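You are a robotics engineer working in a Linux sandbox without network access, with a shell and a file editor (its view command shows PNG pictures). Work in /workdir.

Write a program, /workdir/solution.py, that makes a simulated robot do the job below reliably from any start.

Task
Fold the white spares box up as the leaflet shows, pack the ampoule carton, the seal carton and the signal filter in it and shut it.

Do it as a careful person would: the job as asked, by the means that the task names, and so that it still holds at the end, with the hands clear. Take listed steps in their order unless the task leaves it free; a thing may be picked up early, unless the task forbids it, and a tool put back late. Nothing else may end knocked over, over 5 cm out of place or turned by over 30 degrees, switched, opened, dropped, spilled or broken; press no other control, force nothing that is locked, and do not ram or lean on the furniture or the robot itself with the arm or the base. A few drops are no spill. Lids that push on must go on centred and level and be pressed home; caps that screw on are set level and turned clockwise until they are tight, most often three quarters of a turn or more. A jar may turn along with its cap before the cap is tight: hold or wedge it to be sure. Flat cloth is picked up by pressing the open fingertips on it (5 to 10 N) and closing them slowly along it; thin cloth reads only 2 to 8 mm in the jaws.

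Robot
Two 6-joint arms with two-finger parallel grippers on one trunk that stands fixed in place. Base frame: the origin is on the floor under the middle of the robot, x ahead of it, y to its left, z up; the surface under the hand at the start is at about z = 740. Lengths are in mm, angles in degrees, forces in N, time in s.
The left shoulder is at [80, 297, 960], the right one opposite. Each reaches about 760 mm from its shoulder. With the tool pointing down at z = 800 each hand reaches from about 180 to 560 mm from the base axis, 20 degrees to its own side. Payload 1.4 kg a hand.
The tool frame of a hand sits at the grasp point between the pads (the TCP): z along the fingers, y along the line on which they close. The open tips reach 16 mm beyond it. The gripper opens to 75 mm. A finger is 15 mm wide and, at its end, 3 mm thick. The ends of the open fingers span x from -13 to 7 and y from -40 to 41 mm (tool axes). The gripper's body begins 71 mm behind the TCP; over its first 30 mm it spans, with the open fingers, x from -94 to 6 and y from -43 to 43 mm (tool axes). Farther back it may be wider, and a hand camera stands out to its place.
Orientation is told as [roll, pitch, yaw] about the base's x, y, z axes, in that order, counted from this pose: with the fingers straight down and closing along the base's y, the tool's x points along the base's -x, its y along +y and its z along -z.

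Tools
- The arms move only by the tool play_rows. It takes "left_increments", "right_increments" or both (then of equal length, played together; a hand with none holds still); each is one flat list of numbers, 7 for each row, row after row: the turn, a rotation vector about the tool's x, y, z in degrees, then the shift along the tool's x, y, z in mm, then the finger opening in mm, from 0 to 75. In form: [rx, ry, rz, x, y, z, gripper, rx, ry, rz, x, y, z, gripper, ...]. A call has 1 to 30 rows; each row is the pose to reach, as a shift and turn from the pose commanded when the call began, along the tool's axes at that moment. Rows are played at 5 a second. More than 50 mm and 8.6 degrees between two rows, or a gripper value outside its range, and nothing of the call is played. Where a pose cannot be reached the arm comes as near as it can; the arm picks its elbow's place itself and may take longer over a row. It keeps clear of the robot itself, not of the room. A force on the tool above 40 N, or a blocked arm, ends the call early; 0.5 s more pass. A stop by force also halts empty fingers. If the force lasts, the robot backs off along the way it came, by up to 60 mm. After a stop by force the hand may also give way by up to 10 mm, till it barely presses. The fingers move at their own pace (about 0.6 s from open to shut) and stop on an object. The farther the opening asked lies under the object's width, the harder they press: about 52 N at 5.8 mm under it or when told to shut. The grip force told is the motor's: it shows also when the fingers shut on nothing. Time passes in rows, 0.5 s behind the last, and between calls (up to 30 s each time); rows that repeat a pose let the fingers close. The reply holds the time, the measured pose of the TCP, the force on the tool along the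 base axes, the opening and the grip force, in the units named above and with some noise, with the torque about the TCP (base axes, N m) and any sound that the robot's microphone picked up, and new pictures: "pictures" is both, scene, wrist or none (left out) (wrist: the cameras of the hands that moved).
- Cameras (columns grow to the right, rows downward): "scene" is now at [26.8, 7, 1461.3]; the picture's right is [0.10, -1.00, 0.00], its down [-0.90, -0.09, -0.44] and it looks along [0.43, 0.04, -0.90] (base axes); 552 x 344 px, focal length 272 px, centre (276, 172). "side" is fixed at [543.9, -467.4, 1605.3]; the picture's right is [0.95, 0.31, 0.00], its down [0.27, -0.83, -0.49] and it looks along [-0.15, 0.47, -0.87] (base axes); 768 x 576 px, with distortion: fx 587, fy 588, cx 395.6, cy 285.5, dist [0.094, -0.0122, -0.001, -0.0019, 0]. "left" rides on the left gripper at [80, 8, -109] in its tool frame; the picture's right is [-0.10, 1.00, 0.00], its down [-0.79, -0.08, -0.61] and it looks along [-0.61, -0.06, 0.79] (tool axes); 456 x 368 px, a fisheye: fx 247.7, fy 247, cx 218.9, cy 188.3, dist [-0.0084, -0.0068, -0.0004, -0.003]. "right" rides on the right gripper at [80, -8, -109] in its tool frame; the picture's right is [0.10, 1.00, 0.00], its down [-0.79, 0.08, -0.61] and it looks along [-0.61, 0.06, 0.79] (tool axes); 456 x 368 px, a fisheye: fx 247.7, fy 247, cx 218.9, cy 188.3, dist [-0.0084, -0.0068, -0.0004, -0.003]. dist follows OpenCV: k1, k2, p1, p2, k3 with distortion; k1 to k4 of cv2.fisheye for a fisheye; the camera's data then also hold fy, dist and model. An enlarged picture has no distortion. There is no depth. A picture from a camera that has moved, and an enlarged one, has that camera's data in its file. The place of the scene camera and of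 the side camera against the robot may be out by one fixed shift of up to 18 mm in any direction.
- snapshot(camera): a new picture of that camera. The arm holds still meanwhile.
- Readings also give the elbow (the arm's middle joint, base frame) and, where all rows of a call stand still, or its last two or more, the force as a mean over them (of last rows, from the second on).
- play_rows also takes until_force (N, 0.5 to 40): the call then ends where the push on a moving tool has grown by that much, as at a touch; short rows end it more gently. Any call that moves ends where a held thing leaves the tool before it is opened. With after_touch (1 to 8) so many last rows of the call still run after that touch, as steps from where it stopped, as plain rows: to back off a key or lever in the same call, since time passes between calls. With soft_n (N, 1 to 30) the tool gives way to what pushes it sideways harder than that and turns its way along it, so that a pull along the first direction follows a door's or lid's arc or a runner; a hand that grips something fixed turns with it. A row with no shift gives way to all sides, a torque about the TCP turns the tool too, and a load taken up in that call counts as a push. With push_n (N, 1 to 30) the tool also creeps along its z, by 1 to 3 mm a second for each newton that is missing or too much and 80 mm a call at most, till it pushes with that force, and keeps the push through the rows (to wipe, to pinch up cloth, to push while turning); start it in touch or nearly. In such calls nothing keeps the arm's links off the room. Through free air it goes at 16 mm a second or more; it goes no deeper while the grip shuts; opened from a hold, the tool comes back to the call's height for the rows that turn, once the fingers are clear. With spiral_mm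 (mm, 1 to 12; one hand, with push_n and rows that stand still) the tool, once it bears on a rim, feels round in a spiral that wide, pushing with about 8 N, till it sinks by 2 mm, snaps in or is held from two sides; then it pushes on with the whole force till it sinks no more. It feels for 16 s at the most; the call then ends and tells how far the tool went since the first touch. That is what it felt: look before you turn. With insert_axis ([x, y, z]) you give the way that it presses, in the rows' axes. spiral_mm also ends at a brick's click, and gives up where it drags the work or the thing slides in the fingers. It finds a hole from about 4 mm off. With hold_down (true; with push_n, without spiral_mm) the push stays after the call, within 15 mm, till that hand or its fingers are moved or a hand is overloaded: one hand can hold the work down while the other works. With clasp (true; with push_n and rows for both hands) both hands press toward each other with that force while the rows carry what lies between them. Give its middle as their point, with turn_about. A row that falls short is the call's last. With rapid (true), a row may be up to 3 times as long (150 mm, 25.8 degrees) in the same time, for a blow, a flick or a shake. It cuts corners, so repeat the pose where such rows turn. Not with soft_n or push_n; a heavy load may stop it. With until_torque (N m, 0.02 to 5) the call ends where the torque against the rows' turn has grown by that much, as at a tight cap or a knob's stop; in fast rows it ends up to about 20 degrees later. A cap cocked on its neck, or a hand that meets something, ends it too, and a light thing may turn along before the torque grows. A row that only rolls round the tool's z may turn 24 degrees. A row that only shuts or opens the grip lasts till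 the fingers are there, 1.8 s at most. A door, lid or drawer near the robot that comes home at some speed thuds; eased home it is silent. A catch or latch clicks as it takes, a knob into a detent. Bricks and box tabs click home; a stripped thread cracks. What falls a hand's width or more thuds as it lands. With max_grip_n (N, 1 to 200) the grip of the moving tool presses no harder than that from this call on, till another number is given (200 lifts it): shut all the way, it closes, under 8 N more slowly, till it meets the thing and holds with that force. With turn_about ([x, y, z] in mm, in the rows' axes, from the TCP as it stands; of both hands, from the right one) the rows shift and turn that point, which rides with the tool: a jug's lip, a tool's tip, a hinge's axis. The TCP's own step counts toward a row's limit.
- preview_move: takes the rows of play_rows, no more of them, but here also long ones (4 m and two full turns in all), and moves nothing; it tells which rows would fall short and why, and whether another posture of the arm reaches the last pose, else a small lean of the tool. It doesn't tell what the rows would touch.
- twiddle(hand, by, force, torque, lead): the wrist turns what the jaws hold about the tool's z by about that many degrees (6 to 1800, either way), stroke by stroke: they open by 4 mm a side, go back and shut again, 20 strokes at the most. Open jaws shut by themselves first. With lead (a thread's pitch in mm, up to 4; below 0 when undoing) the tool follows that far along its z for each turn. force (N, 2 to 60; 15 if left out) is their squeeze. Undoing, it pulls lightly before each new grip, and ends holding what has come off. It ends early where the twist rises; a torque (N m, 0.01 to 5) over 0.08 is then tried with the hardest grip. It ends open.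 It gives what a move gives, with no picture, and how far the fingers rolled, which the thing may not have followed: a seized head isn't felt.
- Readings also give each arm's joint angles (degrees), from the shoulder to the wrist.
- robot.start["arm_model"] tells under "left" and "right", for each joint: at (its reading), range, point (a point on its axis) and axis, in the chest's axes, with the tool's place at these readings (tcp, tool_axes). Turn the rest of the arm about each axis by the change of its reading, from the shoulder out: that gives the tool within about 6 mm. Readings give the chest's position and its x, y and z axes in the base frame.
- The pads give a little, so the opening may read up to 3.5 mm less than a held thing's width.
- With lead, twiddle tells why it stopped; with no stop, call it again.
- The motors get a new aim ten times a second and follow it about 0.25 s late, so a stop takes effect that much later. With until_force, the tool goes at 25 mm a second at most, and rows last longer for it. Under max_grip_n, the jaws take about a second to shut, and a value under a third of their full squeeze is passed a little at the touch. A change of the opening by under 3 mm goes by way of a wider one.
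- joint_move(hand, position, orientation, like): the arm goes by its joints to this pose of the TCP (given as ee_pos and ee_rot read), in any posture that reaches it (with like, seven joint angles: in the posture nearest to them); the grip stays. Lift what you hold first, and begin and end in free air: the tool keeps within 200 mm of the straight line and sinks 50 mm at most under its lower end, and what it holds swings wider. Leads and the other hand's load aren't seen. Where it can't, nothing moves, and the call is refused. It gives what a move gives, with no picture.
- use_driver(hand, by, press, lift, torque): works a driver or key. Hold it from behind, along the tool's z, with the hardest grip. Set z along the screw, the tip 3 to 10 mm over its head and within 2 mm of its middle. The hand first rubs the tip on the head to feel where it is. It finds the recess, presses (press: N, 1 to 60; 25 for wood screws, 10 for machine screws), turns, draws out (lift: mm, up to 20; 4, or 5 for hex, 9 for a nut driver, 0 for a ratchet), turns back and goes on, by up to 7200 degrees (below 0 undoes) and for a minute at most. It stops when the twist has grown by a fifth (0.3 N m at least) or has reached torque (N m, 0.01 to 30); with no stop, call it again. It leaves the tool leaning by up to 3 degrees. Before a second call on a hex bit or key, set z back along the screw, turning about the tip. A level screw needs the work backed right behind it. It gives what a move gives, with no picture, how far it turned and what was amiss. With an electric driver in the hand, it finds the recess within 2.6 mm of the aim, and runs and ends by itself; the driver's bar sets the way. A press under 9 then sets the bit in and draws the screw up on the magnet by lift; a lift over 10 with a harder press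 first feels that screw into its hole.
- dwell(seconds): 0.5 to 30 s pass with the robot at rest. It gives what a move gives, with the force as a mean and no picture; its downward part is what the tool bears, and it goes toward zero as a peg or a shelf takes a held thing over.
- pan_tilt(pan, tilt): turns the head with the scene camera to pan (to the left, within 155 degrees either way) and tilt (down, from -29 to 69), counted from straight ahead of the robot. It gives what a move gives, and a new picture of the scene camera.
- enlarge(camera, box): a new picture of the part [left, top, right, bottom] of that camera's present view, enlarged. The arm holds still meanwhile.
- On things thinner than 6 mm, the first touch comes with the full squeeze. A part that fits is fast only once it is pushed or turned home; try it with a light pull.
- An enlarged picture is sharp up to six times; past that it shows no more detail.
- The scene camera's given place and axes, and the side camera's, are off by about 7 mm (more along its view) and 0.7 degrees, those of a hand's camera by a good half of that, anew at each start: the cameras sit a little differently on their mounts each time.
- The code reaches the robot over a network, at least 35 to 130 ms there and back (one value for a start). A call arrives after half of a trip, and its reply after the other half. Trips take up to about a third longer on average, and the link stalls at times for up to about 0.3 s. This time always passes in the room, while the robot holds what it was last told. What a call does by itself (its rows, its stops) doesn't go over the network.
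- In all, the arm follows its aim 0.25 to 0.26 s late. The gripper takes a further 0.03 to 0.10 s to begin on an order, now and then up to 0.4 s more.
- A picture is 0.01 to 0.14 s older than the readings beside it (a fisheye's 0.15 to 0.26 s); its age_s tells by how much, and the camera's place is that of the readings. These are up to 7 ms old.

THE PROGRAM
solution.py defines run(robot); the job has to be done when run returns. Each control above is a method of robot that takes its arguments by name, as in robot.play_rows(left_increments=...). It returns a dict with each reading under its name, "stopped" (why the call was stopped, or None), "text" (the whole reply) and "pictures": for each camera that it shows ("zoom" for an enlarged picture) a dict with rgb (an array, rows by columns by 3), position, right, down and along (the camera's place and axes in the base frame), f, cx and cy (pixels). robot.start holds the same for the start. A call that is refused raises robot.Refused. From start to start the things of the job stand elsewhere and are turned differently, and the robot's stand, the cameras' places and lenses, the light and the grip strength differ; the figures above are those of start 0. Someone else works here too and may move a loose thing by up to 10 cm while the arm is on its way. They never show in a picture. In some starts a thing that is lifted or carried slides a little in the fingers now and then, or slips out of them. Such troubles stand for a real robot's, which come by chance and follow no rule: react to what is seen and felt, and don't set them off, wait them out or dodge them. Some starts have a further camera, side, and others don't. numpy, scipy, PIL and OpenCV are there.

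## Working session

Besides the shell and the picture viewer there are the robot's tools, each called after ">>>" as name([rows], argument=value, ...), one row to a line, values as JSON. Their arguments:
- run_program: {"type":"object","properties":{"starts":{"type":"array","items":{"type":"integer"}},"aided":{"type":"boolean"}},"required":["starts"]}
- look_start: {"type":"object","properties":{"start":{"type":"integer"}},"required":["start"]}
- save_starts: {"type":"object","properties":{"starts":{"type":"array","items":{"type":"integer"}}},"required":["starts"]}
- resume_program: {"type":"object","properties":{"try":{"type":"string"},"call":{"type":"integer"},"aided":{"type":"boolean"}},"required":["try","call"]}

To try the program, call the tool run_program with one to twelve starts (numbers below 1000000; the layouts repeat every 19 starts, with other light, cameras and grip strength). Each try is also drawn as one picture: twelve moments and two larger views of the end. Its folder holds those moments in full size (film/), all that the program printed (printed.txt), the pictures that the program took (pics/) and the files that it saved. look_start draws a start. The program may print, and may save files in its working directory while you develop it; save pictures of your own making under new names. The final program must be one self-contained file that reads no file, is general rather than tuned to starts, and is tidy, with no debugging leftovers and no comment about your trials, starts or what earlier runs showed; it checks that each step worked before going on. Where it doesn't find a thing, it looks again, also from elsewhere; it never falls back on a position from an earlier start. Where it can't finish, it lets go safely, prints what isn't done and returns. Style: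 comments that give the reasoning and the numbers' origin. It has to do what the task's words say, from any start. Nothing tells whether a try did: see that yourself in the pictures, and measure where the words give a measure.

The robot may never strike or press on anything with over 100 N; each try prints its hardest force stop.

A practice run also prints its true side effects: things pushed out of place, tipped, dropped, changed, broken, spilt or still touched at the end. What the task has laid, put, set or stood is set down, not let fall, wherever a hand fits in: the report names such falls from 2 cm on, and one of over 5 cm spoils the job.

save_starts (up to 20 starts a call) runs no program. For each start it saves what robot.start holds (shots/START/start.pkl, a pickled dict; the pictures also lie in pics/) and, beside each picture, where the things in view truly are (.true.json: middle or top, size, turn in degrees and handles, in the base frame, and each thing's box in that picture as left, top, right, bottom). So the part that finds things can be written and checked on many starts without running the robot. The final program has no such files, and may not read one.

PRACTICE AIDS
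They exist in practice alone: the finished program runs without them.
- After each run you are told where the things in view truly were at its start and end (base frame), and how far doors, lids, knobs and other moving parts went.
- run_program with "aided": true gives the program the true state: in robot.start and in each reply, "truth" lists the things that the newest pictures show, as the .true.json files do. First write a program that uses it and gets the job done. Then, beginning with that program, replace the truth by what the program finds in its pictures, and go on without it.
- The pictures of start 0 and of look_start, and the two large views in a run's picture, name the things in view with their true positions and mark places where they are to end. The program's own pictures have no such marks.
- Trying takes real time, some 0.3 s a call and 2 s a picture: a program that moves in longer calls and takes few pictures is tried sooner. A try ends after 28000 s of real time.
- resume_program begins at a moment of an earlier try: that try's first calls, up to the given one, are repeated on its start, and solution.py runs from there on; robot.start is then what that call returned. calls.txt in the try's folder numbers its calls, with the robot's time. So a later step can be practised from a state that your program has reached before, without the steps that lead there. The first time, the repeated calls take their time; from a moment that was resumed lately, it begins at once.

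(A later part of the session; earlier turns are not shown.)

>>> run_program(starts=[59,60,67,75,58,66,69,70,71,72,74,63], aided=true)

```text
start 59: the program ran to its end; ended at 1519 s after 775 calls; force stops 4, the hardest at 40 N; side effects: none; picture: runs/075_start59/film.png
truly, at the start (base frame, mm): white spares box middle [283.0, 9.0, 741.0], turned -16.0 degrees; ampoule carton middle [266.0, -285.0, 750.0], turned -22.0 degrees; white spares box inside top [284.0, 11.0, 743.0], turned -16.0 degrees; seal carton middle [488.0, -267.0, 750.0], turned 60.0 degrees; signal filter middle [237.0, 529.0, 750.0], turned -36.0 degrees; white spares box right front ear middle [374.0, -128.0, 741.0], turned to -0.0 degrees (shut 90.0, open 0.0); white spares box inner wall middle [239.0, -144.0, 741.0], turned to -0.0 degrees (shut 90.0, open 0.0); white spares box wall top middle [247.0, -119.0, 741.0], turned to -0.0 degrees (shut 90.0, open 0.0); white spares box back wall middle [312.0, 111.0, 741.0], turned to -0.0 degrees (shut 90.0, open 0.0); white spares box front wall middle [254.0, -92.0, 741.0], turned to -0.0 degrees (shut 90.0, open 0.0); white spares box lid middle [340.0, 208.0, 741.0], turned to 0.0 degrees (shut 90.0, open 0.0); white spares box right side middle [404.0, -25.0, 741.0], turned to 0.0 degrees (shut 90.0, open 0.0); white spares box left back ear middle [191.0, 145.0, 741.0], turned to 0.0 degrees (shut 90.0, open 0.0); white spares box left lid wing middle [229.0, 242.0, 741.0], turned to 0.0 degrees (shut 90.0, open 0.0); white spares box right back ear middle [433.0, 76.0, 741.0], turned to 0.0 degrees (shut 90.0, open 0.0); white spares box right lid wing middle [451.0, 179.0, 741.0], turned to 0.0 degrees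 (shut 90.0, open 0.0)
truly, at the end (base frame, mm): white spares box middle [376.0, -72.0, 741.0], turned 0.0 degrees; ampoule carton middle [397.0, -101.0, 753.0], turned 0.0 degrees; white spares box inside top [376.0, -70.0, 743.0], turned 0.0 degrees; seal carton middle [400.0, -35.0, 753.0], turned 0.0 degrees; signal filter middle [318.0, -74.0, 753.0], turned 90.0 degrees
truly, parts that move: white spares box right front ear turns from 90 (shut) to 0 (open) degrees: -0 at the start, -27.8 to 157 on the way, 89.6 at the end; white spares box inner wall turns from 90 (shut) to 0 (open) degrees: -0 at the start, -0.1 to 109.1 on the way, 98.5 at the end; white spares box wall top turns from 90 (shut) to 0 (open) degrees: -0 at the start, -0.2 to 98.6 on the way, 80.6 at the end; white spares box back wall turns from 90 (shut) to 0 (open) degrees: -0 at the start, -2.7 to 91.3 on the way, 87.8 at the end; white spares box front wall turns from 90 (shut) to 0 (open) degrees: -0 at the start, -5.4 to 90.6 on the way, 89.5 at the end; white spares box lid turns from 90 (shut) to 0 (open) degrees: 0 at the start, -0.9 to 93.5 on the way, 93.5 at the end; white spares box right side turns from 90 (shut) to 0 (open) degrees: 0 at the start, 0 to 148.2 on the way, 89.6 at the end; white spares box left back ear turns from 90 (shut) to 0 (open) degrees: 0 at the start, -27.6 to 157.7 on the way, 92.1 at the end

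start 60: the program ran to its end; ended at 1431 s after 752 calls; force stops 2, the hardest at 40 N; side effects: none; picture: runs/075_start60/film.png
truly, at the start (base frame, mm): white spares box middle [276.0, 56.0, 741.0], turned 0.0 degrees; ampoule carton middle [282.0, -290.0, 750.0], turned 163.0 degrees; white spares box inside top [276.0, 58.0, 743.0], turned 0.0 degrees; seal carton middle [265.0, -193.0, 750.0], turned -138.0 degrees; signal filter middle [325.0, 508.0, 750.0], turned 18.0 degrees; white spares box lid middle [277.0, 262.0, 741.0], turned to 0.0 degrees (shut 90.0, open 0.0); white spares box inner wall middle [275.0, -104.0, 741.0], turned to -0.0 degrees (shut 90.0, open 0.0); white spares box back wall middle [276.0, 162.0, 741.0], turned to -0.0 degrees (shut 90.0, open 0.0); white spares box wall top middle [275.0, -77.0, 741.0], turned to -0.0 degrees (shut 90.0, open 0.0); white spares box right lid wing middle [392.0, 265.0, 741.0], turned to 0.0 degrees (shut 90.0, open 0.0); white spares box front wall middle [275.0, -50.0, 741.0], turned to -0.0 degrees (shut 90.0, open 0.0); white spares box right back ear middle [402.0, 161.0, 741.0], turned to 0.0 degrees (shut 90.0, open 0.0); white spares box lid flap middle [277.0, 359.0, 741.0], turned to 0.0 degrees (shut 90.0, open 0.0); white spares box left front ear middle [150.0, -51.0, 741.0], turned to -0.0 degrees (shut 90.0, open 0.0); white spares box left lid wing middle [162.0, 266.0, 741.0], turned to 0.0 degrees (shut 90.0, open 0.0); white spares box right front ear middle [401.0, -52.0, 741.0], turned to -0.0 degrees (shut 90.0, open 0.0)
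truly, at the end (base frame, mm): white spares box middle [371.0, -72.0, 741.0], turned 1.0 degrees; ampoule carton middle [393.0, -99.0, 753.0], turned -178.0 degrees; white spares box inside top [371.0, -70.0, 743.0], turned 1.0 degrees; seal carton middle [395.0, -38.0, 753.0], turned -178.0 degrees; signal filter middle [312.0, -73.0, 753.0], turned -88.0 degrees
truly, parts that move: white spares box lid turns from 90 (shut) to 0 (open) degrees: 0 at the start, -0.9 to 94.4 on the way, 94.4 at the end; white spares box inner wall turns from 90 (shut) to 0 (open) degrees: -0 at the start, -0 to 110.2 on the way, 99.3 at the end; white spares box back wall turns from 90 (shut) to 0 (open) degrees: -0 at the start, -3.6 to 91.1 on the way, 87.6 at the end; white spares box wall top turns from 90 (shut) to 0 (open) degrees: -0 at the start, -0.3 to 98.3 on the way, 79.7 at the end; white spares box right lid wing turns from 90 (shut) to 0 (open) degrees: 0 at the start, 0 to 155.7 on the way, 92.7 at the end; white spares box front wall turns from 90 (shut) to 0 (open) degrees: -0 at the start, -8.6 to 91.1 on the way, 89.5 at the end; white spares box right back ear turns from 90 (shut) to 0 (open) degrees: 0 at the start, -12.7 to 157.3 on the way, 90.1 at the end; white spares box lid flap turns from 90 (shut) to 0 (open) degrees: 0 at the start, -14.1 to 125.9 on the way, 85.3 at the end

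start 67: the program ran to its end; ended at 1341 s after 705 calls; force stops 1, the hardest at 40 N; side effects: none; picture: runs/075_start67/film.png
truly, at the start (base frame, mm): white spares box middle [428.0, -128.0, 741.0], turned -12.0 degrees; ampoule carton middle [343.0, -416.0, 750.0], turned -41.0 degrees; white spares box inside top [428.0, -127.0, 743.0], turned -12.0 degrees; seal carton middle [646.0, -366.0, 750.0], turned -137.0 degrees; signal filter middle [450.0, 271.0, 750.0], turned -106.0 degrees; white spares box left back ear middle [326.0, 0.0, 741.0], turned to 0.0 degrees (shut 90.0, open 0.0); white spares box inner wall middle [396.0, -285.0, 741.0], turned to -0.0 degrees (shut 90.0, open 0.0); white spares box wall top middle [401.0, -259.0, 741.0], turned to -0.0 degrees (shut 90.0, open 0.0); white spares box left side middle [305.0, -103.0, 741.0], turned to 0.0 degrees (shut 90.0, open 0.0); white spares box front wall middle [407.0, -232.0, 741.0], turned to -0.0 degrees (shut 90.0, open 0.0); white spares box left lid wing middle [357.0, 100.0, 741.0], turned to 0.0 degrees (shut 90.0, open 0.0); white spares box left front ear middle [283.0, -208.0, 741.0], turned to -0.0 degrees (shut 90.0, open 0.0); white spares box back wall middle [449.0, -25.0, 741.0], turned to -0.0 degrees (shut 90.0, open 0.0); white spares box right front ear middle [529.0, -259.0, 741.0], turned to -0.0 degrees (shut 90.0, open 0.0); white spares box lid middle [469.0, 74.0, 741.0], turned to 0.0 degrees (shut 90.0, open 0.0); white spares box lid flap middle [489.0, 168.0, 741.0], turned to 0.0 degrees (shut 90.0, open 0.0)
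truly, at the end (base frame, mm): white spares box middle [367.0, -54.0, 741.0], turned 1.0 degrees; ampoule carton middle [384.0, -83.0, 753.0], turned 1.0 degrees; white spares box inside top [367.0, -53.0, 743.0], turned 1.0 degrees; seal carton middle [388.0, -19.0, 753.0], turned -177.0 degrees; signal filter middle [309.0, -49.0, 753.0], turned -89.0 degrees
truly, parts that move: white spares box left back ear turns from 90 (shut) to 0 (open) degrees: 0 at the start, -28.9 to 158.9 on the way, 89.4 at the end; white spares box inner wall turns from 90 (shut) to 0 (open) degrees: -0 at the start, -0 to 108.1 on the way, 99.3 at the end; white spares box wall top turns from 90 (shut) to 0 (open) degrees: -0 at the start, -0 to 98.3 on the way, 79.7 at the end; white spares box left side turns from 90 (shut) to 0 (open) degrees: 0 at the start, 0 to 148.3 on the way, 89.9 at the end; white spares box front wall turns from 90 (shut) to 0 (open) degrees: -0 at the start, -5.8 to 90.7 on the way, 89.5 at the end; white spares box left lid wing turns from 90 (shut) to 0 (open) degrees: 0 at the start, -0.6 to 156.7 on the way, 90.8 at the end; white spares box left front ear turns from 90 (shut) to 0 (open) degrees: -0 at the start, -28.4 to 157.6 on the way, 89.6 at the end; white spares box back wall turns from 90 (shut) to 0 (open) degrees: -0 at the start, -3.3 to 91.3 on the way, 87.5 at the end

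start 75: the program ran to its end; ended at 1507 s after 827 calls; force stops 1, the hardest at 40 N; side effects: none; picture: runs/075_start75/film.png
truly, at the start (base frame, mm): white spares box middle [370.0, -124.0, 741.0], turned 26.0 degrees; ampoule carton middle [248.0, -383.0, 750.0], turned -81.0 degrees; white spares box inside top [370.0, -123.0, 743.0], turned 26.0 degrees; seal carton middle [488.0, -501.0, 750.0], turned 48.0 degrees; signal filter middle [365.0, 234.0, 750.0], turned 18.0 degrees; white spares box left front ear middle [305.0, -276.0, 741.0], turned to -0.0 degrees (shut 90.0, open 0.0); white spares box back wall middle [324.0, -29.0, 741.0], turned to -0.0 degrees (shut 90.0, open 0.0); white spares box lid middle [280.0, 61.0, 741.0], turned to 0.0 degrees (shut 90.0, open 0.0); white spares box left back ear middle [212.0, -85.0, 741.0], turned to 0.0 degrees (shut 90.0, open 0.0); white spares box left lid wing middle [175.0, 13.0, 741.0], turned to 0.0 degrees (shut 90.0, open 0.0); white spares box left side middle [257.0, -179.0, 741.0], turned to 0.0 degrees (shut 90.0, open 0.0); white spares box front wall middle [417.0, -219.0, 741.0], turned to -0.0 degrees (shut 90.0, open 0.0); white spares box wall top middle [429.0, -244.0, 741.0], turned to -0.0 degrees (shut 90.0, open 0.0); white spares box inner wall middle [441.0, -268.0, 741.0], turned to -0.0 degrees (shut 90.0, open 0.0); white spares box lid flap middle [238.0, 147.0, 741.0], turned to 0.0 degrees (shut 90.0, open 0.0); white spares box right back ear middle [437.0, 25.0, 741.0], turned to 0.0 degrees (shut 90.0, open 0.0)
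truly, at the end (base frame, mm): white spares box middle [352.0, -83.0, 741.0], turned 0.0 degrees; ampoule carton middle [372.0, -109.0, 753.0], turned 0.0 degrees; white spares box inside top [352.0, -81.0, 743.0], turned 0.0 degrees; seal carton middle [374.0, -47.0, 753.0], turned -178.0 degrees; signal filter middle [295.0, -77.0, 753.0], turned -89.0 degrees
truly, parts that move: white spares box left front ear turns from 90 (shut) to 0 (open) degrees: -0 at the start, -31.2 to 157.4 on the way, 89.6 at the end; white spares box back wall turns from 90 (shut) to 0 (open) degrees: -0 at the start, -0.3 to 91.1 on the way, 87.7 at the end; white spares box lid turns from 90 (shut) to 0 (open) degrees: 0 at the start, -1.2 to 93.6 on the way, 93.6 at the end; white spares box left back ear turns from 90 (shut) to 0 (open) degrees: 0 at the start, -31.8 to 158.4 on the way, 91.5 at the end; white spares box left lid wing turns from 90 (shut) to 0 (open) degrees: 0 at the start, 0 to 157.1 on the way, 92 at the end; white spares box left side turns from 90 (shut) to 0 (open) degrees: 0 at the start, 0 to 149.1 on the way, 89.8 at the end; white spares box front wall turns from 90 (shut) to 0 (open) degrees: -0 at the start, -4.9 to 90.6 on the way, 89.5 at the end; white spares box wall top turns from 90 (shut) to 0 (open) degrees: -0 at the start, -0.3 to 98.4 on the way, 80.4 at the end

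start 58: the program ran to its end; ended at 1450 s after 766 calls; force stops 1, the hardest at 40 N; side effects: none; picture: runs/075_start58/film.png
truly, at the start (base frame, mm): white spares box middle [321.0, 76.0, 741.0], turned -28.0 degrees; ampoule carton middle [341.0, -279.0, 750.0], turned 35.0 degrees; white spares box inside top [322.0, 78.0, 743.0], turned -28.0 degrees; seal carton middle [494.0, -210.0, 750.0], turned 174.0 degrees; signal filter middle [476.0, 439.0, 750.0], turned -31.0 degrees; white spares box back wall middle [371.0, 169.0, 741.0], turned to -0.0 degrees (shut 90.0, open 0.0); white spares box right front ear middle [381.0, -78.0, 741.0], turned to -0.0 degrees (shut 90.0, open 0.0); white spares box inner wall middle [246.0, -65.0, 741.0], turned to 0.0 degrees (shut 90.0, open 0.0); white spares box wall top middle [259.0, -41.0, 741.0], turned to -0.0 degrees (shut 90.0, open 0.0); white spares box front wall middle [272.0, -17.0, 741.0], turned to -0.0 degrees (shut 90.0, open 0.0); white spares box lid middle [419.0, 258.0, 741.0], turned to 0.0 degrees (shut 90.0, open 0.0); white spares box left back ear middle [261.0, 228.0, 741.0], turned to 0.0 degrees (shut 90.0, open 0.0); white spares box right back ear middle [482.0, 110.0, 741.0], turned to 0.0 degrees (shut 90.0, open 0.0); white spares box left side middle [211.0, 135.0, 741.0], turned to 0.0 degrees (shut 90.0, open 0.0); white spares box left lid wing middle [319.0, 315.0, 741.0], turned to 0.0 degrees (shut 90.0, open 0.0); white spares box right side middle [432.0, 17.0, 741.0], turned to 0.0 degrees (shut 90.0, open 0.0)
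truly, at the end (base frame, mm): white spares box middle [367.0, -69.0, 741.0], turned 1.0 degrees; ampoule carton middle [391.0, -96.0, 753.0], turned 1.0 degrees; seal carton middle [386.0, -36.0, 753.0], turned -177.0 degrees; signal filter middle [309.0, -71.0, 753.0], turned -89.0 degrees
truly, parts that move: white spares box back wall turns from 90 (shut) to 0 (open) degrees: -0 at the start, -1.2 to 91.3 on the way, 87.6 at the end; white spares box right front ear turns from 90 (shut) to 0 (open) degrees: -0 at the start, -41.4 to 156.9 on the way, 89.9 at the end; white spares box inner wall turns from 90 (shut) to 0 (open) degrees: 0 at the start, 0 to 112.6 on the way, 99 at the end; white spares box wall top turns from 90 (shut) to 0 (open) degrees: -0 at the start, -0.2 to 98.2 on the way, 80 at the end; white spares box front wall turns from 90 (shut) to 0 (open) degrees: -0 at the start, -3.2 to 90.6 on the way, 89.5 at the end; white spares box lid turns from 90 (shut) to 0 (open) degrees: 0 at the start, -1.7 to 93.3 on the way, 93.3 at the end; white spares box left back ear turns from 90 (shut) to 0 (open) degrees: 0 at the start, -25.1 to 157.8 on the way, 91 at the end; white spares box right back ear turns from 90 (shut) to 0 (open) degrees: 0 at the start, -41.8 to 157.6 on the way, 90.9 at the end

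start 66: the program ran to its end; ended at 1482 s after 728 calls; force stops 0; side effects: none; picture: runs/075_start66/film.png
truly, at the start (base frame, mm): white spares box middle [421.0, -63.0, 741.0], turned -18.0 degrees; ampoule carton middle [474.0, -328.0, 750.0], turned -164.0 degrees; white spares box inside top [422.0, -61.0, 743.0], turned -18.0 degrees; seal carton middle [460.0, -421.0, 750.0], turned 178.0 degrees; signal filter middle [467.0, 362.0, 750.0], turned 145.0 degrees; white spares box left front ear middle [269.0, -127.0, 741.0], turned to -0.0 degrees (shut 90.0, open 0.0); white spares box wall top middle [381.0, -190.0, 741.0], turned to -0.0 degrees (shut 90.0, open 0.0); white spares box inner wall middle [373.0, -215.0, 741.0], turned to -0.0 degrees (shut 90.0, open 0.0); white spares box front wall middle [389.0, -164.0, 741.0], turned to -0.0 degrees (shut 90.0, open 0.0); white spares box left side middle [301.0, -25.0, 741.0], turned to 0.0 degrees (shut 90.0, open 0.0); white spares box lid flap middle [513.0, 225.0, 741.0], turned to 0.0 degrees (shut 90.0, open 0.0); white spares box right front ear middle [508.0, -203.0, 741.0], turned to -0.0 degrees (shut 90.0, open 0.0); white spares box left lid wing middle [375.0, 172.0, 741.0], turned to 0.0 degrees (shut 90.0, open 0.0); white spares box left back ear middle [334.0, 75.0, 741.0], turned to 0.0 degrees (shut 90.0, open 0.0); white spares box right side middle [541.0, -101.0, 741.0], turned to 0.0 degrees (shut 90.0, open 0.0); white spares box back wall middle [453.0, 38.0, 741.0], turned to -0.0 degrees (shut 90.0, open 0.0)
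truly, at the end (base frame, mm): white spares box middle [367.0, -60.0, 741.0], turned 1.0 degrees; ampoule carton middle [389.0, -85.0, 753.0], turned -179.0 degrees; white spares box inside top [367.0, -58.0, 743.0], turned 1.0 degrees; seal carton middle [387.0, -26.0, 753.0], turned -178.0 degrees; signal filter middle [310.0, -59.0, 753.0], turned -89.0 degrees
truly, parts that move: white spares box left front ear turns from 90 (shut) to 0 (open) degrees: -0 at the start, -30.2 to 157.8 on the way, 89.6 at the end; white spares box wall top turns from 90 (shut) to 0 (open) degrees: -0 at the start, -0 to 98.2 on the way, 79.8 at the end; white spares box inner wall turns from 90 (shut) to 0 (open) degrees: -0 at the start, -0 to 106.2 on the way, 99.2 at the end; white spares box front wall turns from 90 (shut) to 0 (open) degrees: -0 at the start, -5.7 to 90.9 on the way, 89.5 at the end; white spares box left side turns from 90 (shut) to 0 (open) degrees: 0 at the start, 0 to 148.7 on the way, 90.2 at the end; white spares box lid flap turns from 90 (shut) to 0 (open) degrees: 0 at the start, -15.8 to 127.1 on the way, 85.8 at the end; white spares box right front ear turns from 90 (shut) to 0 (open) degrees: -0 at the start, -12.2 to 156.9 on the way, 89.6 at the end; white spares box left lid wing turns from 90 (shut) to 0 (open) degrees: 0 at the start, -1.3 to 158.6 on the way, 91.8 at the end

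start 69: the program ran to its end; ended at 1581 s after 839 calls; force stops 2, the hardest at 40 N; side effects: none; picture: runs/075_start69/film.png
truly, at the start (base frame, mm): white spares box middle [413.0, 0.0, 741.0], turned 9.0 degrees; ampoule carton middle [452.0, -441.0, 750.0], turned -61.0 degrees; white spares box inside top [413.0, 2.0, 743.0], turned 9.0 degrees; seal carton middle [614.0, -204.0, 750.0], turned -159.0 degrees; signal filter middle [301.0, 429.0, 750.0], turned -58.0 degrees; white spares box left back ear middle [273.0, 84.0, 741.0], turned to 0.0 degrees (shut 90.0, open 0.0); white spares box left side middle [289.0, -19.0, 741.0], turned to 0.0 degrees (shut 90.0, open 0.0); white spares box left front ear middle [307.0, -126.0, 741.0], turned to -0.0 degrees (shut 90.0, open 0.0); white spares box left lid wing middle [266.0, 189.0, 741.0], turned to 0.0 degrees (shut 90.0, open 0.0); white spares box back wall middle [397.0, 105.0, 741.0], turned to -0.0 degrees (shut 90.0, open 0.0); white spares box lid middle [381.0, 204.0, 741.0], turned to 0.0 degrees (shut 90.0, open 0.0); white spares box inner wall middle [439.0, -158.0, 741.0], turned to -0.0 degrees (shut 90.0, open 0.0); white spares box wall top middle [435.0, -131.0, 741.0], turned to -0.0 degrees (shut 90.0, open 0.0); white spares box front wall middle [430.0, -104.0, 741.0], turned to -0.0 degrees (shut 90.0, open 0.0); white spares box lid flap middle [365.0, 299.0, 741.0], turned to 0.0 degrees (shut 90.0, open 0.0); white spares box right back ear middle [521.0, 124.0, 741.0], turned to 0.0 degrees (shut 90.0, open 0.0)
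truly, at the end (base frame, mm): white spares box middle [373.0, -70.0, 741.0], turned 2.0 degrees; ampoule carton middle [398.0, -95.0, 753.0], turned 3.0 degrees; white spares box inside top [373.0, -68.0, 743.0], turned 2.0 degrees; seal carton middle [398.0, -33.0, 753.0], turned -177.0 degrees; signal filter middle [316.0, -70.0, 753.0], turned 92.0 degrees
truly, parts that move: white spares box left back ear turns from 90 (shut) to 0 (open) degrees: 0 at the start, -27.8 to 157.8 on the way, 89.4 at the end; white spares box left side turns from 90 (shut) to 0 (open) degrees: 0 at the start, 0 to 148 on the way, 90.1 at the end; white spares box left front ear turns from 90 (shut) to 0 (open) degrees: -0 at the start, -27.8 to 157.3 on the way, 89.6 at the end; white spares box left lid wing turns from 90 (shut) to 0 (open) degrees: 0 at the start, 0 to 157.4 on the way, 91.7 at the end; white spares box back wall turns from 90 (shut) to 0 (open) degrees: -0 at the start, -0.5 to 91.3 on the way, 87.5 at the end; white spares box lid turns from 90 (shut) to 0 (open) degrees: 0 at the start, -1 to 94.3 on the way, 94.3 at the end; white spares box inner wall turns from 90 (shut) to 0 (open) degrees: -0 at the start, -0 to 110.8 on the way, 97.9 at the end; white spares box wall top turns from 90 (shut) to 0 (open) degrees: -0 at the start, -0.1 to 98.1 on the way, 81.1 at the end

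start 70: the program ran to its end; ended at 1494 s after 785 calls; force stops 0; side effects: none; picture: runs/075_start70/film.png
truly, at the start (base frame, mm): white spares box middle [441.0, 20.0, 741.0], turned 15.0 degrees; ampoule carton middle [335.0, -294.0, 750.0], turned -99.0 degrees; white spares box inside top [441.0, 22.0, 743.0], turned 15.0 degrees; seal carton middle [606.0, -199.0, 750.0], turned -99.0 degrees; signal filter middle [473.0, 407.0, 750.0], turned 112.0 degrees; white spares box lid middle [388.0, 219.0, 741.0], turned to 0.0 degrees (shut 90.0, open 0.0); white spares box left lid wing middle [276.0, 192.0, 741.0], turned to 0.0 degrees (shut 90.0, open 0.0); white spares box back wall middle [414.0, 122.0, 741.0], turned to -0.0 degrees (shut 90.0, open 0.0); white spares box left back ear middle [293.0, 89.0, 741.0], turned to 0.0 degrees (shut 90.0, open 0.0); white spares box lid flap middle [363.0, 312.0, 741.0], turned to 0.0 degrees (shut 90.0, open 0.0); white spares box right lid wing middle [499.0, 252.0, 741.0], turned to 0.0 degrees (shut 90.0, open 0.0); white spares box left front ear middle [348.0, -116.0, 741.0], turned to -0.0 degrees (shut 90.0, open 0.0); white spares box right back ear middle [535.0, 154.0, 741.0], turned to 0.0 degrees (shut 90.0, open 0.0); white spares box left side middle [320.0, -12.0, 741.0], turned to 0.0 degrees (shut 90.0, open 0.0); white spares box wall top middle [476.0, -108.0, 741.0], turned to -0.0 degrees (shut 90.0, open 0.0); white spares box front wall middle [469.0, -82.0, 741.0], turned to -0.0 degrees (shut 90.0, open 0.0)
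truly, at the end (base frame, mm): white spares box middle [355.0, -73.0, 741.0], turned 2.0 degrees; ampoule carton middle [377.0, -99.0, 753.0], turned 2.0 degrees; white spares box inside top [355.0, -71.0, 743.0], turned 2.0 degrees; seal carton middle [378.0, -36.0, 753.0], turned 1.0 degrees; signal filter middle [297.0, -75.0, 753.0], turned -89.0 degrees
truly, parts that move: white spares box lid turns from 90 (shut) to 0 (open) degrees: 0 at the start, -1.1 to 94.7 on the way, 94.7 at the end; white spares box left lid wing turns from 90 (shut) to 0 (open) degrees: 0 at the start, 0 to 154.5 on the way, 92 at the end; white spares box back wall turns from 90 (shut) to 0 (open) degrees: -0 at the start, -2.1 to 91.3 on the way, 87.7 at the end; white spares box left back ear turns from 90 (shut) to 0 (open) degrees: 0 at the start, -27.8 to 157.9 on the way, 91.1 at the end; white spares box lid flap turns from 90 (shut) to 0 (open) degrees: 0 at the start, -14.2 to 123.9 on the way, 85.1 at the end; white spares box right lid wing turns from 90 (shut) to 0 (open) degrees: 0 at the start, 0 to 155.4 on the way, 92.5 at the end; white spares box left front ear turns from 90 (shut) to 0 (open) degrees: -0 at the start, -27.8 to 158 on the way, 89.6 at the end; white spares box right back ear turns from 90 (shut) to 0 (open) degrees: 0 at the start, -29.6 to 158 on the way, 91.1 at the end

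start 71: the program ran to its end; ended at 1439 s after 760 calls; force stops 1, the hardest at 40 N; side effects: none; picture: runs/075_start71/film.png
truly, at the start (base frame, mm): white spares box middle [310.0, -78.0, 741.0], turned -12.0 degrees; ampoule carton middle [328.0, -365.0, 750.0], turned -149.0 degrees; white spares box inside top [310.0, -76.0, 743.0], turned -12.0 degrees; seal carton middle [600.0, -236.0, 750.0], turned 61.0 degrees; signal filter middle [390.0, 363.0, 750.0], turned -77.0 degrees; white spares box wall top middle [283.0, -208.0, 741.0], turned to -0.0 degrees (shut 90.0, open 0.0); white spares box left back ear middle [209.0, 50.0, 741.0], turned to 0.0 degrees (shut 90.0, open 0.0); white spares box inner wall middle [278.0, -235.0, 741.0], turned to -0.0 degrees (shut 90.0, open 0.0); white spares box front wall middle [289.0, -182.0, 741.0], turned to -0.0 degrees (shut 90.0, open 0.0); white spares box back wall middle [331.0, 25.0, 741.0], turned to -0.0 degrees (shut 90.0, open 0.0); white spares box right front ear middle [411.0, -209.0, 741.0], turned to -0.0 degrees (shut 90.0, open 0.0); white spares box left lid wing middle [239.0, 150.0, 741.0], turned to 0.0 degrees (shut 90.0, open 0.0); white spares box lid middle [352.0, 124.0, 741.0], turned to 0.0 degrees (shut 90.0, open 0.0); white spares box left side middle [187.0, -53.0, 741.0], turned to 0.0 degrees (shut 90.0, open 0.0); white spares box right side middle [433.0, -104.0, 741.0], turned to 0.0 degrees (shut 90.0, open 0.0); white spares box left front ear middle [165.0, -158.0, 741.0], turned to -0.0 degrees (shut 90.0, open 0.0)
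truly, at the end (base frame, mm): white spares box middle [359.0, -62.0, 741.0], turned 0.0 degrees; ampoule carton middle [381.0, -88.0, 753.0], turned -179.0 degrees; white spares box inside top [359.0, -61.0, 743.0], turned 0.0 degrees; seal carton middle [380.0, -26.0, 753.0], turned 0.0 degrees; signal filter middle [302.0, -58.0, 753.0], turned -89.0 degrees
truly, parts that move: white spares box wall top turns from 90 (shut) to 0 (open) degrees: -0 at the start, -0.3 to 98.4 on the way, 80.9 at the end; white spares box left back ear turns from 90 (shut) to 0 (open) degrees: 0 at the start, -23.7 to 157.5 on the way, 92.3 at the end; white spares box inner wall turns from 90 (shut) to 0 (open) degrees: -0 at the start, -0 to 109.6 on the way, 98.1 at the end; white spares box front wall turns from 90 (shut) to 0 (open) degrees: -0 at the start, -4 to 90.6 on the way, 89.5 at the end; white spares box back wall turns from 90 (shut) to 0 (open) degrees: -0 at the start, -1.5 to 91.3 on the way, 87.8 at the end; white spares box right front ear turns from 90 (shut) to 0 (open) degrees: -0 at the start, -30.4 to 157.7 on the way, 89.6 at the end; white spares box left lid wing turns from 90 (shut) to 0 (open) degrees: 0 at the start, 0 to 154.5 on the way, 91.9 at the end; white spares box lid turns from 90 (shut) to 0 (open) degrees: 0 at the start, -1 to 94.2 on the way, 94.2 at the end

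start 72: the program ran to its end; ended at 1500 s after 836 calls; force stops 1, the hardest at 40 N; side effects: none; picture: runs/075_start72/film.png
truly, at the start (base frame, mm): white spares box middle [334.0, -111.0, 741.0], turned 21.0 degrees; ampoule carton middle [431.0, -394.0, 750.0], turned 133.0 degrees; white spares box inside top [334.0, -109.0, 743.0], turned 21.0 degrees; seal carton middle [548.0, -324.0, 750.0], turned -176.0 degrees; signal filter middle [471.0, 377.0, 750.0], turned 148.0 degrees; white spares box wall top middle [383.0, -235.0, 741.0], turned to -0.0 degrees (shut 90.0, open 0.0); white spares box inner wall middle [392.0, -260.0, 741.0], turned to -0.0 degrees (shut 90.0, open 0.0); white spares box front wall middle [373.0, -209.0, 741.0], turned to -0.0 degrees (shut 90.0, open 0.0); white spares box lid middle [259.0, 82.0, 741.0], turned to -0.0 degrees (shut 90.0, open 0.0); white spares box back wall middle [296.0, -12.0, 741.0], turned to -0.0 degrees (shut 90.0, open 0.0); white spares box left front ear middle [256.0, -256.0, 741.0], turned to -0.0 degrees (shut 90.0, open 0.0); white spares box left lid wing middle [151.0, 42.0, 741.0], turned to 0.0 degrees (shut 90.0, open 0.0); white spares box right lid wing middle [366.0, 126.0, 741.0], turned to 0.0 degrees (shut 90.0, open 0.0); white spares box left back ear middle [179.0, -58.0, 741.0], turned to 0.0 degrees (shut 90.0, open 0.0); white spares box lid flap middle [224.0, 171.0, 741.0], turned to 0.0 degrees (shut 90.0, open 0.0); white spares box right back ear middle [413.0, 33.0, 741.0], turned to 0.0 degrees (shut 90.0, open 0.0)
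truly, at the end (base frame, mm): white spares box middle [356.0, -58.0, 741.0], turned -1.0 degrees; ampoule carton middle [381.0, -87.0, 753.0], turned 179.0 degrees; white spares box inside top [357.0, -57.0, 743.0], turned -1.0 degrees; seal carton middle [381.0, -25.0, 753.0], turned 179.0 degrees; signal filter middle [300.0, -56.0, 753.0], turned 89.0 degrees
truly, parts that move: white spares box wall top turns from 90 (shut) to 0 (open) degrees: -0 at the start, -0.1 to 97.6 on the way, 81.8 at the end; white spares box inner wall turns from 90 (shut) to 0 (open) degrees: -0 at the start, -0.1 to 111.2 on the way, 97.2 at the end; white spares box front wall turns from 90 (shut) to 0 (open) degrees: -0 at the start, -4.3 to 90.6 on the way, 89.5 at the end; white spares box lid turns from 90 (shut) to 0 (open) degrees: -0 at the start, -0.8 to 93.4 on the way, 93.4 at the end; white spares box back wall turns from 90 (shut) to 0 (open) degrees: -0 at the start, -1.6 to 91.3 on the way, 87.4 at the end; white spares box left front ear turns from 90 (shut) to 0 (open) degrees: -0 at the start, -22.4 to 157 on the way, 89.6 at the end; white spares box left lid wing turns from 90 (shut) to 0 (open) degrees: 0 at the start, 0 to 154.6 on the way, 92 at the end; white spares box right lid wing turns from 90 (shut) to 0 (open) degrees: 0 at the start, 0 to 155.5 on the way, 92.5 at the end

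start 74: the program ran to its end; ended at 1408 s after 747 calls; force stops 0; side effects: none; picture: runs/075_start74/film.png
truly, at the start (base frame, mm): white spares box middle [435.0, 0.0, 741.0], turned 29.0 degrees; ampoule carton middle [316.0, -247.0, 750.0], turned 4.0 degrees; white spares box inside top [434.0, 2.0, 743.0], turned 29.0 degrees; seal carton middle [496.0, -255.0, 750.0], turned 134.0 degrees; signal filter middle [554.0, 396.0, 750.0], turned -78.0 degrees; white spares box back wall middle [384.0, 93.0, 741.0], turned to -0.0 degrees (shut 90.0, open 0.0); white spares box lid middle [336.0, 181.0, 741.0], turned to 0.0 degrees (shut 90.0, open 0.0); white spares box left back ear middle [274.0, 32.0, 741.0], turned to 0.0 degrees (shut 90.0, open 0.0); white spares box left lid wing middle [233.0, 128.0, 741.0], turned to 0.0 degrees (shut 90.0, open 0.0); white spares box left front ear middle [377.0, -154.0, 741.0], turned to -0.0 degrees (shut 90.0, open 0.0); white spares box left side middle [325.0, -60.0, 741.0], turned to 0.0 degrees (shut 90.0, open 0.0); white spares box lid flap middle [289.0, 265.0, 741.0], turned to 0.0 degrees (shut 90.0, open 0.0); white spares box right lid wing middle [435.0, 239.0, 741.0], turned to 0.0 degrees (shut 90.0, open 0.0); white spares box right back ear middle [494.0, 153.0, 741.0], turned to 0.0 degrees (shut 90.0, open 0.0); white spares box front wall middle [486.0, -92.0, 741.0], turned to -0.0 degrees (shut 90.0, open 0.0); white spares box right side middle [545.0, 61.0, 741.0], turned to 0.0 degrees (shut 90.0, open 0.0)
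truly, at the end (base frame, mm): white spares box middle [364.0, -65.0, 741.0], turned 1.0 degrees; ampoule carton middle [392.0, -90.0, 753.0], turned 1.0 degrees; white spares box inside top [364.0, -63.0, 743.0], turned 1.0 degrees; seal carton middle [390.0, -28.0, 753.0], turned -179.0 degrees; signal filter middle [308.0, -62.0, 753.0], turned 91.0 degrees
truly, parts that move: white spares box back wall turns from 90 (shut) to 0 (open) degrees: -0 at the start, -0.8 to 91.2 on the way, 87.6 at the end; white spares box lid turns from 90 (shut) to 0 (open) degrees: 0 at the start, -0.7 to 93.9 on the way, 93.9 at the end; white spares box left back ear turns from 90 (shut) to 0 (open) degrees: 0 at the start, -27.1 to 158.3 on the way, 90.6 at the end; white spares box left lid wing turns from 90 (shut) to 0 (open) degrees: 0 at the start, 0 to 154.1 on the way, 91.9 at the end; white spares box left front ear turns from 90 (shut) to 0 (open) degrees: -0 at the start, -26.7 to 157.7 on the way, 89.6 at the end; white spares box left side turns from 90 (shut) to 0 (open) degrees: 0 at the start, 0 to 147.4 on the way, 90.5 at the end; white spares box lid flap turns from 90 (shut) to 0 (open) degrees: 0 at the start, -12.4 to 126.4 on the way, 85.8 at the end; white spares box right lid wing turns from 90 (shut) to 0 (open) degrees: 0 at the start, 0 to 156.1 on the way, 93 at the end

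start 63: the program ran to its end; ended at 338 s after 188 calls; force stops 0; side effects: kit ampoules on the floor; picture: runs/075_start63/film.png
truly, at the start (base frame, mm): white spares box middle [373.0, -38.0, 741.0], turned -3.0 degrees; ampoule carton middle [610.0, -187.0, 750.0], turned -157.0 degrees; white spares box inside top [373.0, -37.0, 743.0], turned -3.0 degrees; seal carton middle [504.0, -355.0, 750.0], turned 163.0 degrees; signal filter middle [425.0, 374.0, 750.0], turned 31.0 degrees; white spares box wall top middle [367.0, -171.0, 741.0], turned to -0.0 degrees (shut 90.0, open 0.0); white spares box front wall middle [369.0, -144.0, 741.0], turned to -0.0 degrees (shut 90.0, open 0.0); white spares box inner wall middle [366.0, -198.0, 741.0], turned to -0.0 degrees (shut 90.0, open 0.0); white spares box left front ear middle [243.0, -140.0, 741.0], turned to -0.0 degrees (shut 90.0, open 0.0); white spares box left back ear middle [253.0, 73.0, 741.0], turned to 0.0 degrees (shut 90.0, open 0.0); white spares box right front ear middle [494.0, -151.0, 741.0], turned to -0.0 degrees (shut 90.0, open 0.0); white spares box left side middle [248.0, -33.0, 741.0], turned to 0.0 degrees (shut 90.0, open 0.0); white spares box back wall middle [378.0, 67.0, 741.0], turned to -0.0 degrees (shut 90.0, open 0.0); white spares box left lid wing middle [267.0, 176.0, 741.0], turned to 0.0 degrees (shut 90.0, open 0.0); white spares box right side middle [499.0, -44.0, 741.0], turned to 0.0 degrees (shut 90.0, open 0.0); white spares box lid middle [383.0, 168.0, 741.0], turned to 0.0 degrees (shut 90.0, open 0.0)
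truly, at the end (base frame, mm): white spares box middle [353.0, -355.0, 742.0], turned 5.0 degrees; ampoule carton middle [360.0, -470.0, 10.0], turned 86.0 degrees; white spares box inside top [352.0, -353.0, 743.0], turned 5.0 degrees; seal carton middle [235.0, -531.0, 750.0], turned 17.0 degrees; signal filter middle [327.0, -498.0, 753.0], turned 0.0 degrees; white spares box left front ear middle [236.0, -472.0, 742.0], turned to 0.1 degrees (shut 90.0, open 0.0); white spares box inner wall middle [366.0, -514.0, 741.0], turned to 0.0 degrees (shut 90.0, open 0.0); white spares box left side middle [227.0, -365.0, 742.0], turned to 0.0 degrees (shut 90.0, open 0.0); white spares box wall top middle [363.0, -487.0, 741.0], turned to -0.0 degrees (shut 90.0, open 0.0); white spares box front wall middle [361.0, -460.0, 742.0], turned to -0.0 degrees (shut 90.0, open 0.0)
truly, parts that move: white spares box wall top turns from 90 (shut) to 0 (open) degrees: -0 at the start, -0 to -0 on the way, -0 at the end; white spares box front wall turns from 90 (shut) to 0 (open) degrees: -0 at the start, -0 to -0 on the way, -0 at the end; white spares box inner wall turns from 90 (shut) to 0 (open) degrees: -0 at the start, -0 to -0 on the way, 0 at the end; white spares box left front ear turns from 90 (shut) to 0 (open) degrees: -0 at the start, -0 to 0.1 on the way, 0.1 at the end; white spares box left back ear turns from 90 (shut) to 0 (open) degrees: 0 at the start, 0 to 0.1 on the way, 0.1 at the end; white spares box right front ear turns from 90 (shut) to 0 (open) degrees: -0 at the start, -0 to -0 on the way, 0 at the end; white spares box left side turns from 90 (shut) to 0 (open) degrees: 0 at the start, 0 to 0 on the way, 0 at the end; white spares box back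 wall turns from 90 (shut) to 0 (open) degrees: -0 at the start, -0 to -0 on the way, 0 at the end
FAILED raise_sides Trouble('the box was not found')
```

```bash
cd /workdir; cut -c1-210 runs/075_start63/log.txt | head -90
```

```text
MARK prepare 0 0
  resync left [ 0.  -0.2  0. ]
  resync right [ 0.1 -0.2  0. ]
survey [373.  -26.1 740. ] -2.2473882358642214 leaflet [627. 157. 740.] edge 210.0  | 373 -38 741 y-3 t0
cal left 12 t66  | 373 -38 741 y-3 t0
  look1 488/488 [373.2 -26.1  -0.3] y-2.2    TRUE  | 373 -38 741 y-3 t0
cal right 12 t127  | 373 -38 741 y-3 t0
  look2 488/488 [373.2 -26.1  -0.3] y-2.2    TRUE  | 373 -38 741 y-3 t0
  item ampoule carton [ 610.5 -171.8] 25.0 t131 ('TRUE', [610.0, -187.0, 750.0], -157.0, 0)
  item seal carton [ 504.2 -339.1] 167.0 t131 ('TRUE', [504.0, -355.0, 750.0], 163.0, 0)
  item signal filter [421.9 385.3] 30.0 t131 ('TRUE', [425.0, 374.0, 750.0], 31.0, 0)
  item seal carton [ 508.8 -340.7] 161.0 t137 ('TRUE', [504.0, -355.0, 750.0], 163.0, 0)
grip seal carton r t142 [ 145.  -308.     2.6] F [0.7 0.7 2. ] g 40.4 29.7  | 373 -38 741 y-3 t0
down seal carton r t149 [ -89.2 -361.9    2.2] F [0.4 0.5 1.6] g 40.4 29.1  | 373 -38 741 y-3 t0
  item seal carton [ 270.3 -388.1] 90.0 t152 ('TRUE', [266.0, -398.0, 750.0], 90.0, 0)
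draw_near ampoule carton right 25 room 15
  item ampoule carton [ 614.7 -169.8] 24.0 t158 ('TRUE', [610.0, -187.0, 750.0], -157.0, 0)
  item ampoule carton [ 500.5 -256.2] 25.0 t174 ('TRUE', [499.0, -272.0, 750.0], -157.0, 0)
  item ampoule carton [ 502.2 -255. ] 22.0 t179 ('TRUE', [499.0, -272.0, 750.0], -157.0, 0)
grip ampoule carton r t184 [ 136.2 -222.9    2.5] F [-0.   0.3  0.8] g 46.6 29.2  | 373 -38 741 y-3 t0
down ampoule carton r t194 [  -9.  -358.7    9. ] F [-1.5 -0.1  4.5] g 46.5 28.2  | 373 -38 741 y-3 t0
  item ampoule carton [ 350.6 -387.9] 90.0 t197 ('TRUE', [347.0, -397.0, 750.0], 90.0, 0)
  item signal filter [423.3 385.6] 32.0 t205 ('TRUE', [425.0, 374.0, 750.0], 31.0, 0)
grip signal filter l t210 [ 29.9 413.3   0.9] F [-4.9 -1.5  0.5] g 29.5 31.0  | 373 -38 741 y-3 t0
    > play_rows heard: thud
down signal filter l t220 [-24.3  27.   16.2] F [-2.8  2.5  3.6] g 29.1 30.2  | 354 -351 742 y5 t0
  item signal filter [354.6   1.1] 0.0 t223 ('TRUE', [355.0, -9.0, 750.0], -1.0, 0)
  item signal filter [356.    3.2] 178.0 t232 ('TRUE', [355.0, -9.0, 750.0], -1.0, 0)
grip signal filter r t237 [-18.9  29.6   3.5] F [0.3 1.4 0.8] g 29.8 26.3  | 353 -355 742 y5 t0
down signal filter r t247 [ -25.3 -459.5    8. ] F [-1.7  1.6  4.5] g 29.8 25.5  | 353 -355 742 y5 t0
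  item signal filter [ 334.6 -483.4] 2.0 t250 ('TRUE', [327.0, -498.0, 753.0], 0.0, 0)
MARK raise_sides 152 250.4
crease side+ right 55 1 room 14
  look3 43/286 18/328 47/420 [362.4  -3.5  -0. ] y2.8    TRUE  | 353 -355 742 y5 t0
TROUBLE the box is not where it was thought to be  | 353 -355 742 y5 t0
  look4 76/454 [363.1  58.4  -0. ] y3.3 s+=102   TRUE  | 353 -355 742 y5 t0
  look5 75/454 [363.1  58.4  -0. ] y3.3 s+=102   TRUE  | 353 -355 742 y5 t0
  look6 76/454 [363.2  58.4  -0. ] y3.3 s+=102   TRUE  | 353 -355 742 y5 t0
  look7 17/281 73/340 85/250 [287.1  55.5   0. ] y2.6 s+=63   TRUE  | 353 -355 742 y5 t0
  look8 17/287 73/337 84/248 [287.2  55.4   0. ] y2.6 s+=60   TRUE  | 353 -355 742 y5 t0
  look9 15/280 77/356 99/298 [291.2   3.8   0. ] y2.8 s+=61   TRUE  | 353 -355 742 y5 t0
               ^^^^^^^^^^^^^^^^^^^^^^^^^^^^^^^^^^^^^^^^^^^^^^^^^^
  File "solution.py", line 1194, in match
    raise Trouble('the box is not where it was thought to be')
<run_path>.Trouble: the box is not where it was thought to be

During handling of the above exception, another exception occurred:

Traceback (most recent call last):
  File "solution.py", line 2332, in run
    getattr(job, f)()
    ~~~~~~~~~~~~~~~^^
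  File "solution.py", line 1801, in raise_sides
    self.attempt(partial(self.crease, side, 88, 81), lambda: self.box.angle[side] > 81, {side: (0, 110)})
    ~~~~~~~~~~~~^^^^^^^^^^^^^^^^^^^^^^^^^^^^^^^^^^^^^^^^^^^^^^^^^^^^^^^^^^^^^^^^^^^^^^^^^^^^^^^^^^^^^^^^^
  File "solution.py", line 1278, in attempt
    self.search(loose)
    ~~~~~~~~~~~^^^^^^^
  File "solution.py", line 1220, in search
    raise Trouble('the box was not found')
<run_path>.Trouble: the box was not found

END t326  | 353 -355 742 y5 t0
```

```bash
cd /workdir && for s in 59 60 67 75 58 66 69 70 71 72 74; do echo -n "$s: "; grep -E "^way " runs/075_start$s/log.txt | sed -E 's/.* bw=([-0-9]+)( lid=([-0-9]+))?.*/\1\/\3/' | tr '\n' ' '; echo; grep -E "TROUBLE|leant on|other arm|robot's body|FAILED" runs/075_start$s/log.txt | cut -c1-160; done
```

```text
59: 7/ 11/ 15/ 22/ 30/ 39/ 48/12 56/ 64/12 58/ 59/11 60/8 63/7 86/2 91/3 91/3 
60: 7/ 11/ 15/ 22/ 31/ 40/ 48/ 56/12 64/12 58/ 59/8 61/8 64/7 85/3 91/5 91/6 
    > play_rows left hand out of reach, approached as far as the arm can: row 9 (row 9: the arm would meet the robot's body; short by 4.0 mm and 1.0 degrees)
TROUBLE the left hand was stopped on its way s-=90 s+=88 fe-=90 fe+=90 be-=95 be+=94 fw=90 top=80 iw=100 bw=40 fl=-1 | 398 -80 743 y9 t1
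67: 7/ 11/ 15/ 22/ 30/ 39/ 48/ 56/12 64/12 58/ 58/11 60/8 63/6 75/ 91/ 91/ 
    > play_rows left hand out of reach, approached as far as the arm can: row 10 (row 10: the arm would meet the robot's body; short by 19.0 mm and 4.0 degrees)
TROUBLE the left hand was stopped on its way s-=91 s+=88 fe-=90 fe+=90 be-=95 be+=93 fw=90 top=79 iw=100 bw=38 fl=-7 | 401 -64 741 y9 t0
    > play_rows left hand out of reach, approached as far as the arm can: row 2 (row 2: the arm would meet the robot's body; short by 22.0 mm and 0.0 degrees)
75: 7/ 11/ 15/ 22/14 31/13 40/13 48/12 56/12 64/12 58/9 59/11 61/8 64/6 86/3 91/4 91/4 
    > play_rows left hand out of reach, approached as far as the arm can: row 9 (row 9: the arm would meet the robot's body; short by 15.0 mm and 3.0 degrees)
TROUBLE the left hand was stopped on its way s-=90 s+=88 fe-=90 fe+=90 be-=94 be+=94 fw=90 top=80 iw=99 bw=39 fl=-8 | 394 -88 741 y9 t0
    > play_rows left hand out of reach, approached as far as the arm can: row 9 (row 9: the arm would meet the robot's body; short by 21.0 mm and 5.0 degrees)
TROUBLE the left hand was stopped on its way s-=90 s+=88 fe-=90 fe+=90 be-=94 be+=94 fw=90 top=80 iw=99 bw=38 fl=-8 | 398 -100 742 y9 t0
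58: 7/ 11/ 15/ 22/ 31/ 40/ 48/ 56/12 64/12 58/ 59/11 61/8 64/6 86/3 91/4 91/4 
    > play_rows left hand out of reach, approached as far as the arm can: row 9 (row 9: the arm would meet the robot's body; short by 9.0 mm and 2.0 degrees)
TROUBLE the left hand was stopped on its way s-=90 s+=89 fe-=90 fe+=90 be-=94 be+=94 fw=90 top=80 iw=99 bw=39 fl=-1 | 397 -75 741 y9 t0
66: 7/ 11/ 15/ 22/ 30/ 39/ 47/ 56/ 63/ 58/ 58/10 60/8 63/6 84/3 91/2 91/3 
69: 7/ 11/ 15/ 23/ 31/ 39/13 48/12 55/12 64/12 58/9 58/8 61/8 64/7 86/3 91/5 91/6 
    > play_rows left hand out of reach, approached as far as the arm can: row 10 (row 10: the arm would meet the robot's body; short by 26.0 mm and 6.0 degrees)
TROUBLE the left hand was stopped on its way s-=90 s+=88 fe-=90 fe+=90 be-=94 be+=94 fw=90 top=81 iw=98 bw=39 fl=-10 | 396 -76 742 y10 t0
    > play_rows left hand out of reach, approached as far as the arm can: row 8 (row 8: the arm would meet the robot's body; short by 10.0 mm and 2.0 degrees)
TROUBLE the left hand was stopped on its way s-=90 s+=89 fe-=90 fe+=90 be-=94 be+=94 fw=90 top=81 iw=98 bw=39 fl=-10 | 401 -88 741 y10 t0
TROUBLE the seal carton is not where it was s-=90 s+=89 fe-=90 fe+=90 be-=94 be+=94 fw=90 top=81 iw=98 bw=38 fl=58 | 374 -75 741 y1 t0
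70: 7/ 11/ 15/ 23/ 31/13 40/12 48/12 56/12 64/12 58/9 59/11 60/8 63/7 86/4 91/6 91/10 
    > play_rows left hand out of reach, approached as far as the arm can: row 8 (row 8: the arm would meet the robot's body; short by 12.0 mm and 3.0 degrees)
TROUBLE the left hand was stopped on its way s-=90 s+=88 fe-=90 fe+=90 be-=94 be+=94 fw=90 top=80 iw=99 bw=38 fl=-1 | 398 -104 741 y10 t0
TROUBLE the ampoule carton is not where it was s-=90 s+=88 fe-=90 fe+=90 be-=94 be+=94 fw=90 top=80 iw=99 bw=38 fl=58 | 357 -80 741 y1 t0
71: 7/ 11/ 15/ 22/ 30/13 40/13 48/12 56/12 64/12 58/9 58/8 61/8 64/7 86/3 91/3 91/4 
    > play_rows left hand out of reach, approached as far as the arm can: row 9 (row 9: the arm would meet the robot's body; short by 12.0 mm and 3.0 degrees)
TROUBLE the left hand was stopped on its way s-=90 s+=89 fe-=90 fe+=90 be-=94 be+=94 fw=90 top=81 iw=98 bw=39 fl=-1 | 392 -83 741 y9 t0
    > play_rows left hand out of reach, approached as far as the arm can: row 10 (row 10: the arm would meet the robot's body; short by 23.0 mm and 6.0 degrees)
TROUBLE the left hand was stopped on its way s-=90 s+=88 fe-=90 fe+=90 be-=94 be+=94 fw=90 top=81 iw=98 bw=39 fl=-1 | 397 -95 742 y8 t0
    > play_rows left hand out of reach, approached as far as the arm can: row 2 (row 2: the arm would meet the robot's body; short by 18.0 mm and 0.0 degrees)
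72: 7/ 11/ 15/ 22/ 30/ 39/ 47/12 55/12 63/12 58/ 58/8 60/8 62/7 80/2 90/2 91/2 
    > play_rows left hand out of reach, approached as far as the arm can: row 10 (row 10: the arm would meet the robot's body; short by 26.0 mm and 6.0 degrees)
TROUBLE the left hand was stopped on its way s-=90 s+=89 fe-=90 fe+=90 be-=94 be+=94 fw=90 top=82 iw=97 bw=40 fl=-1 | 395 -67 741 y9 t0
74: 7/ 11/ 15/ 23/ 31/13 39/13 47/13 56/13 64/12 58/9 58/8 60/8 63/7 85/3 91/4 91/4 
```

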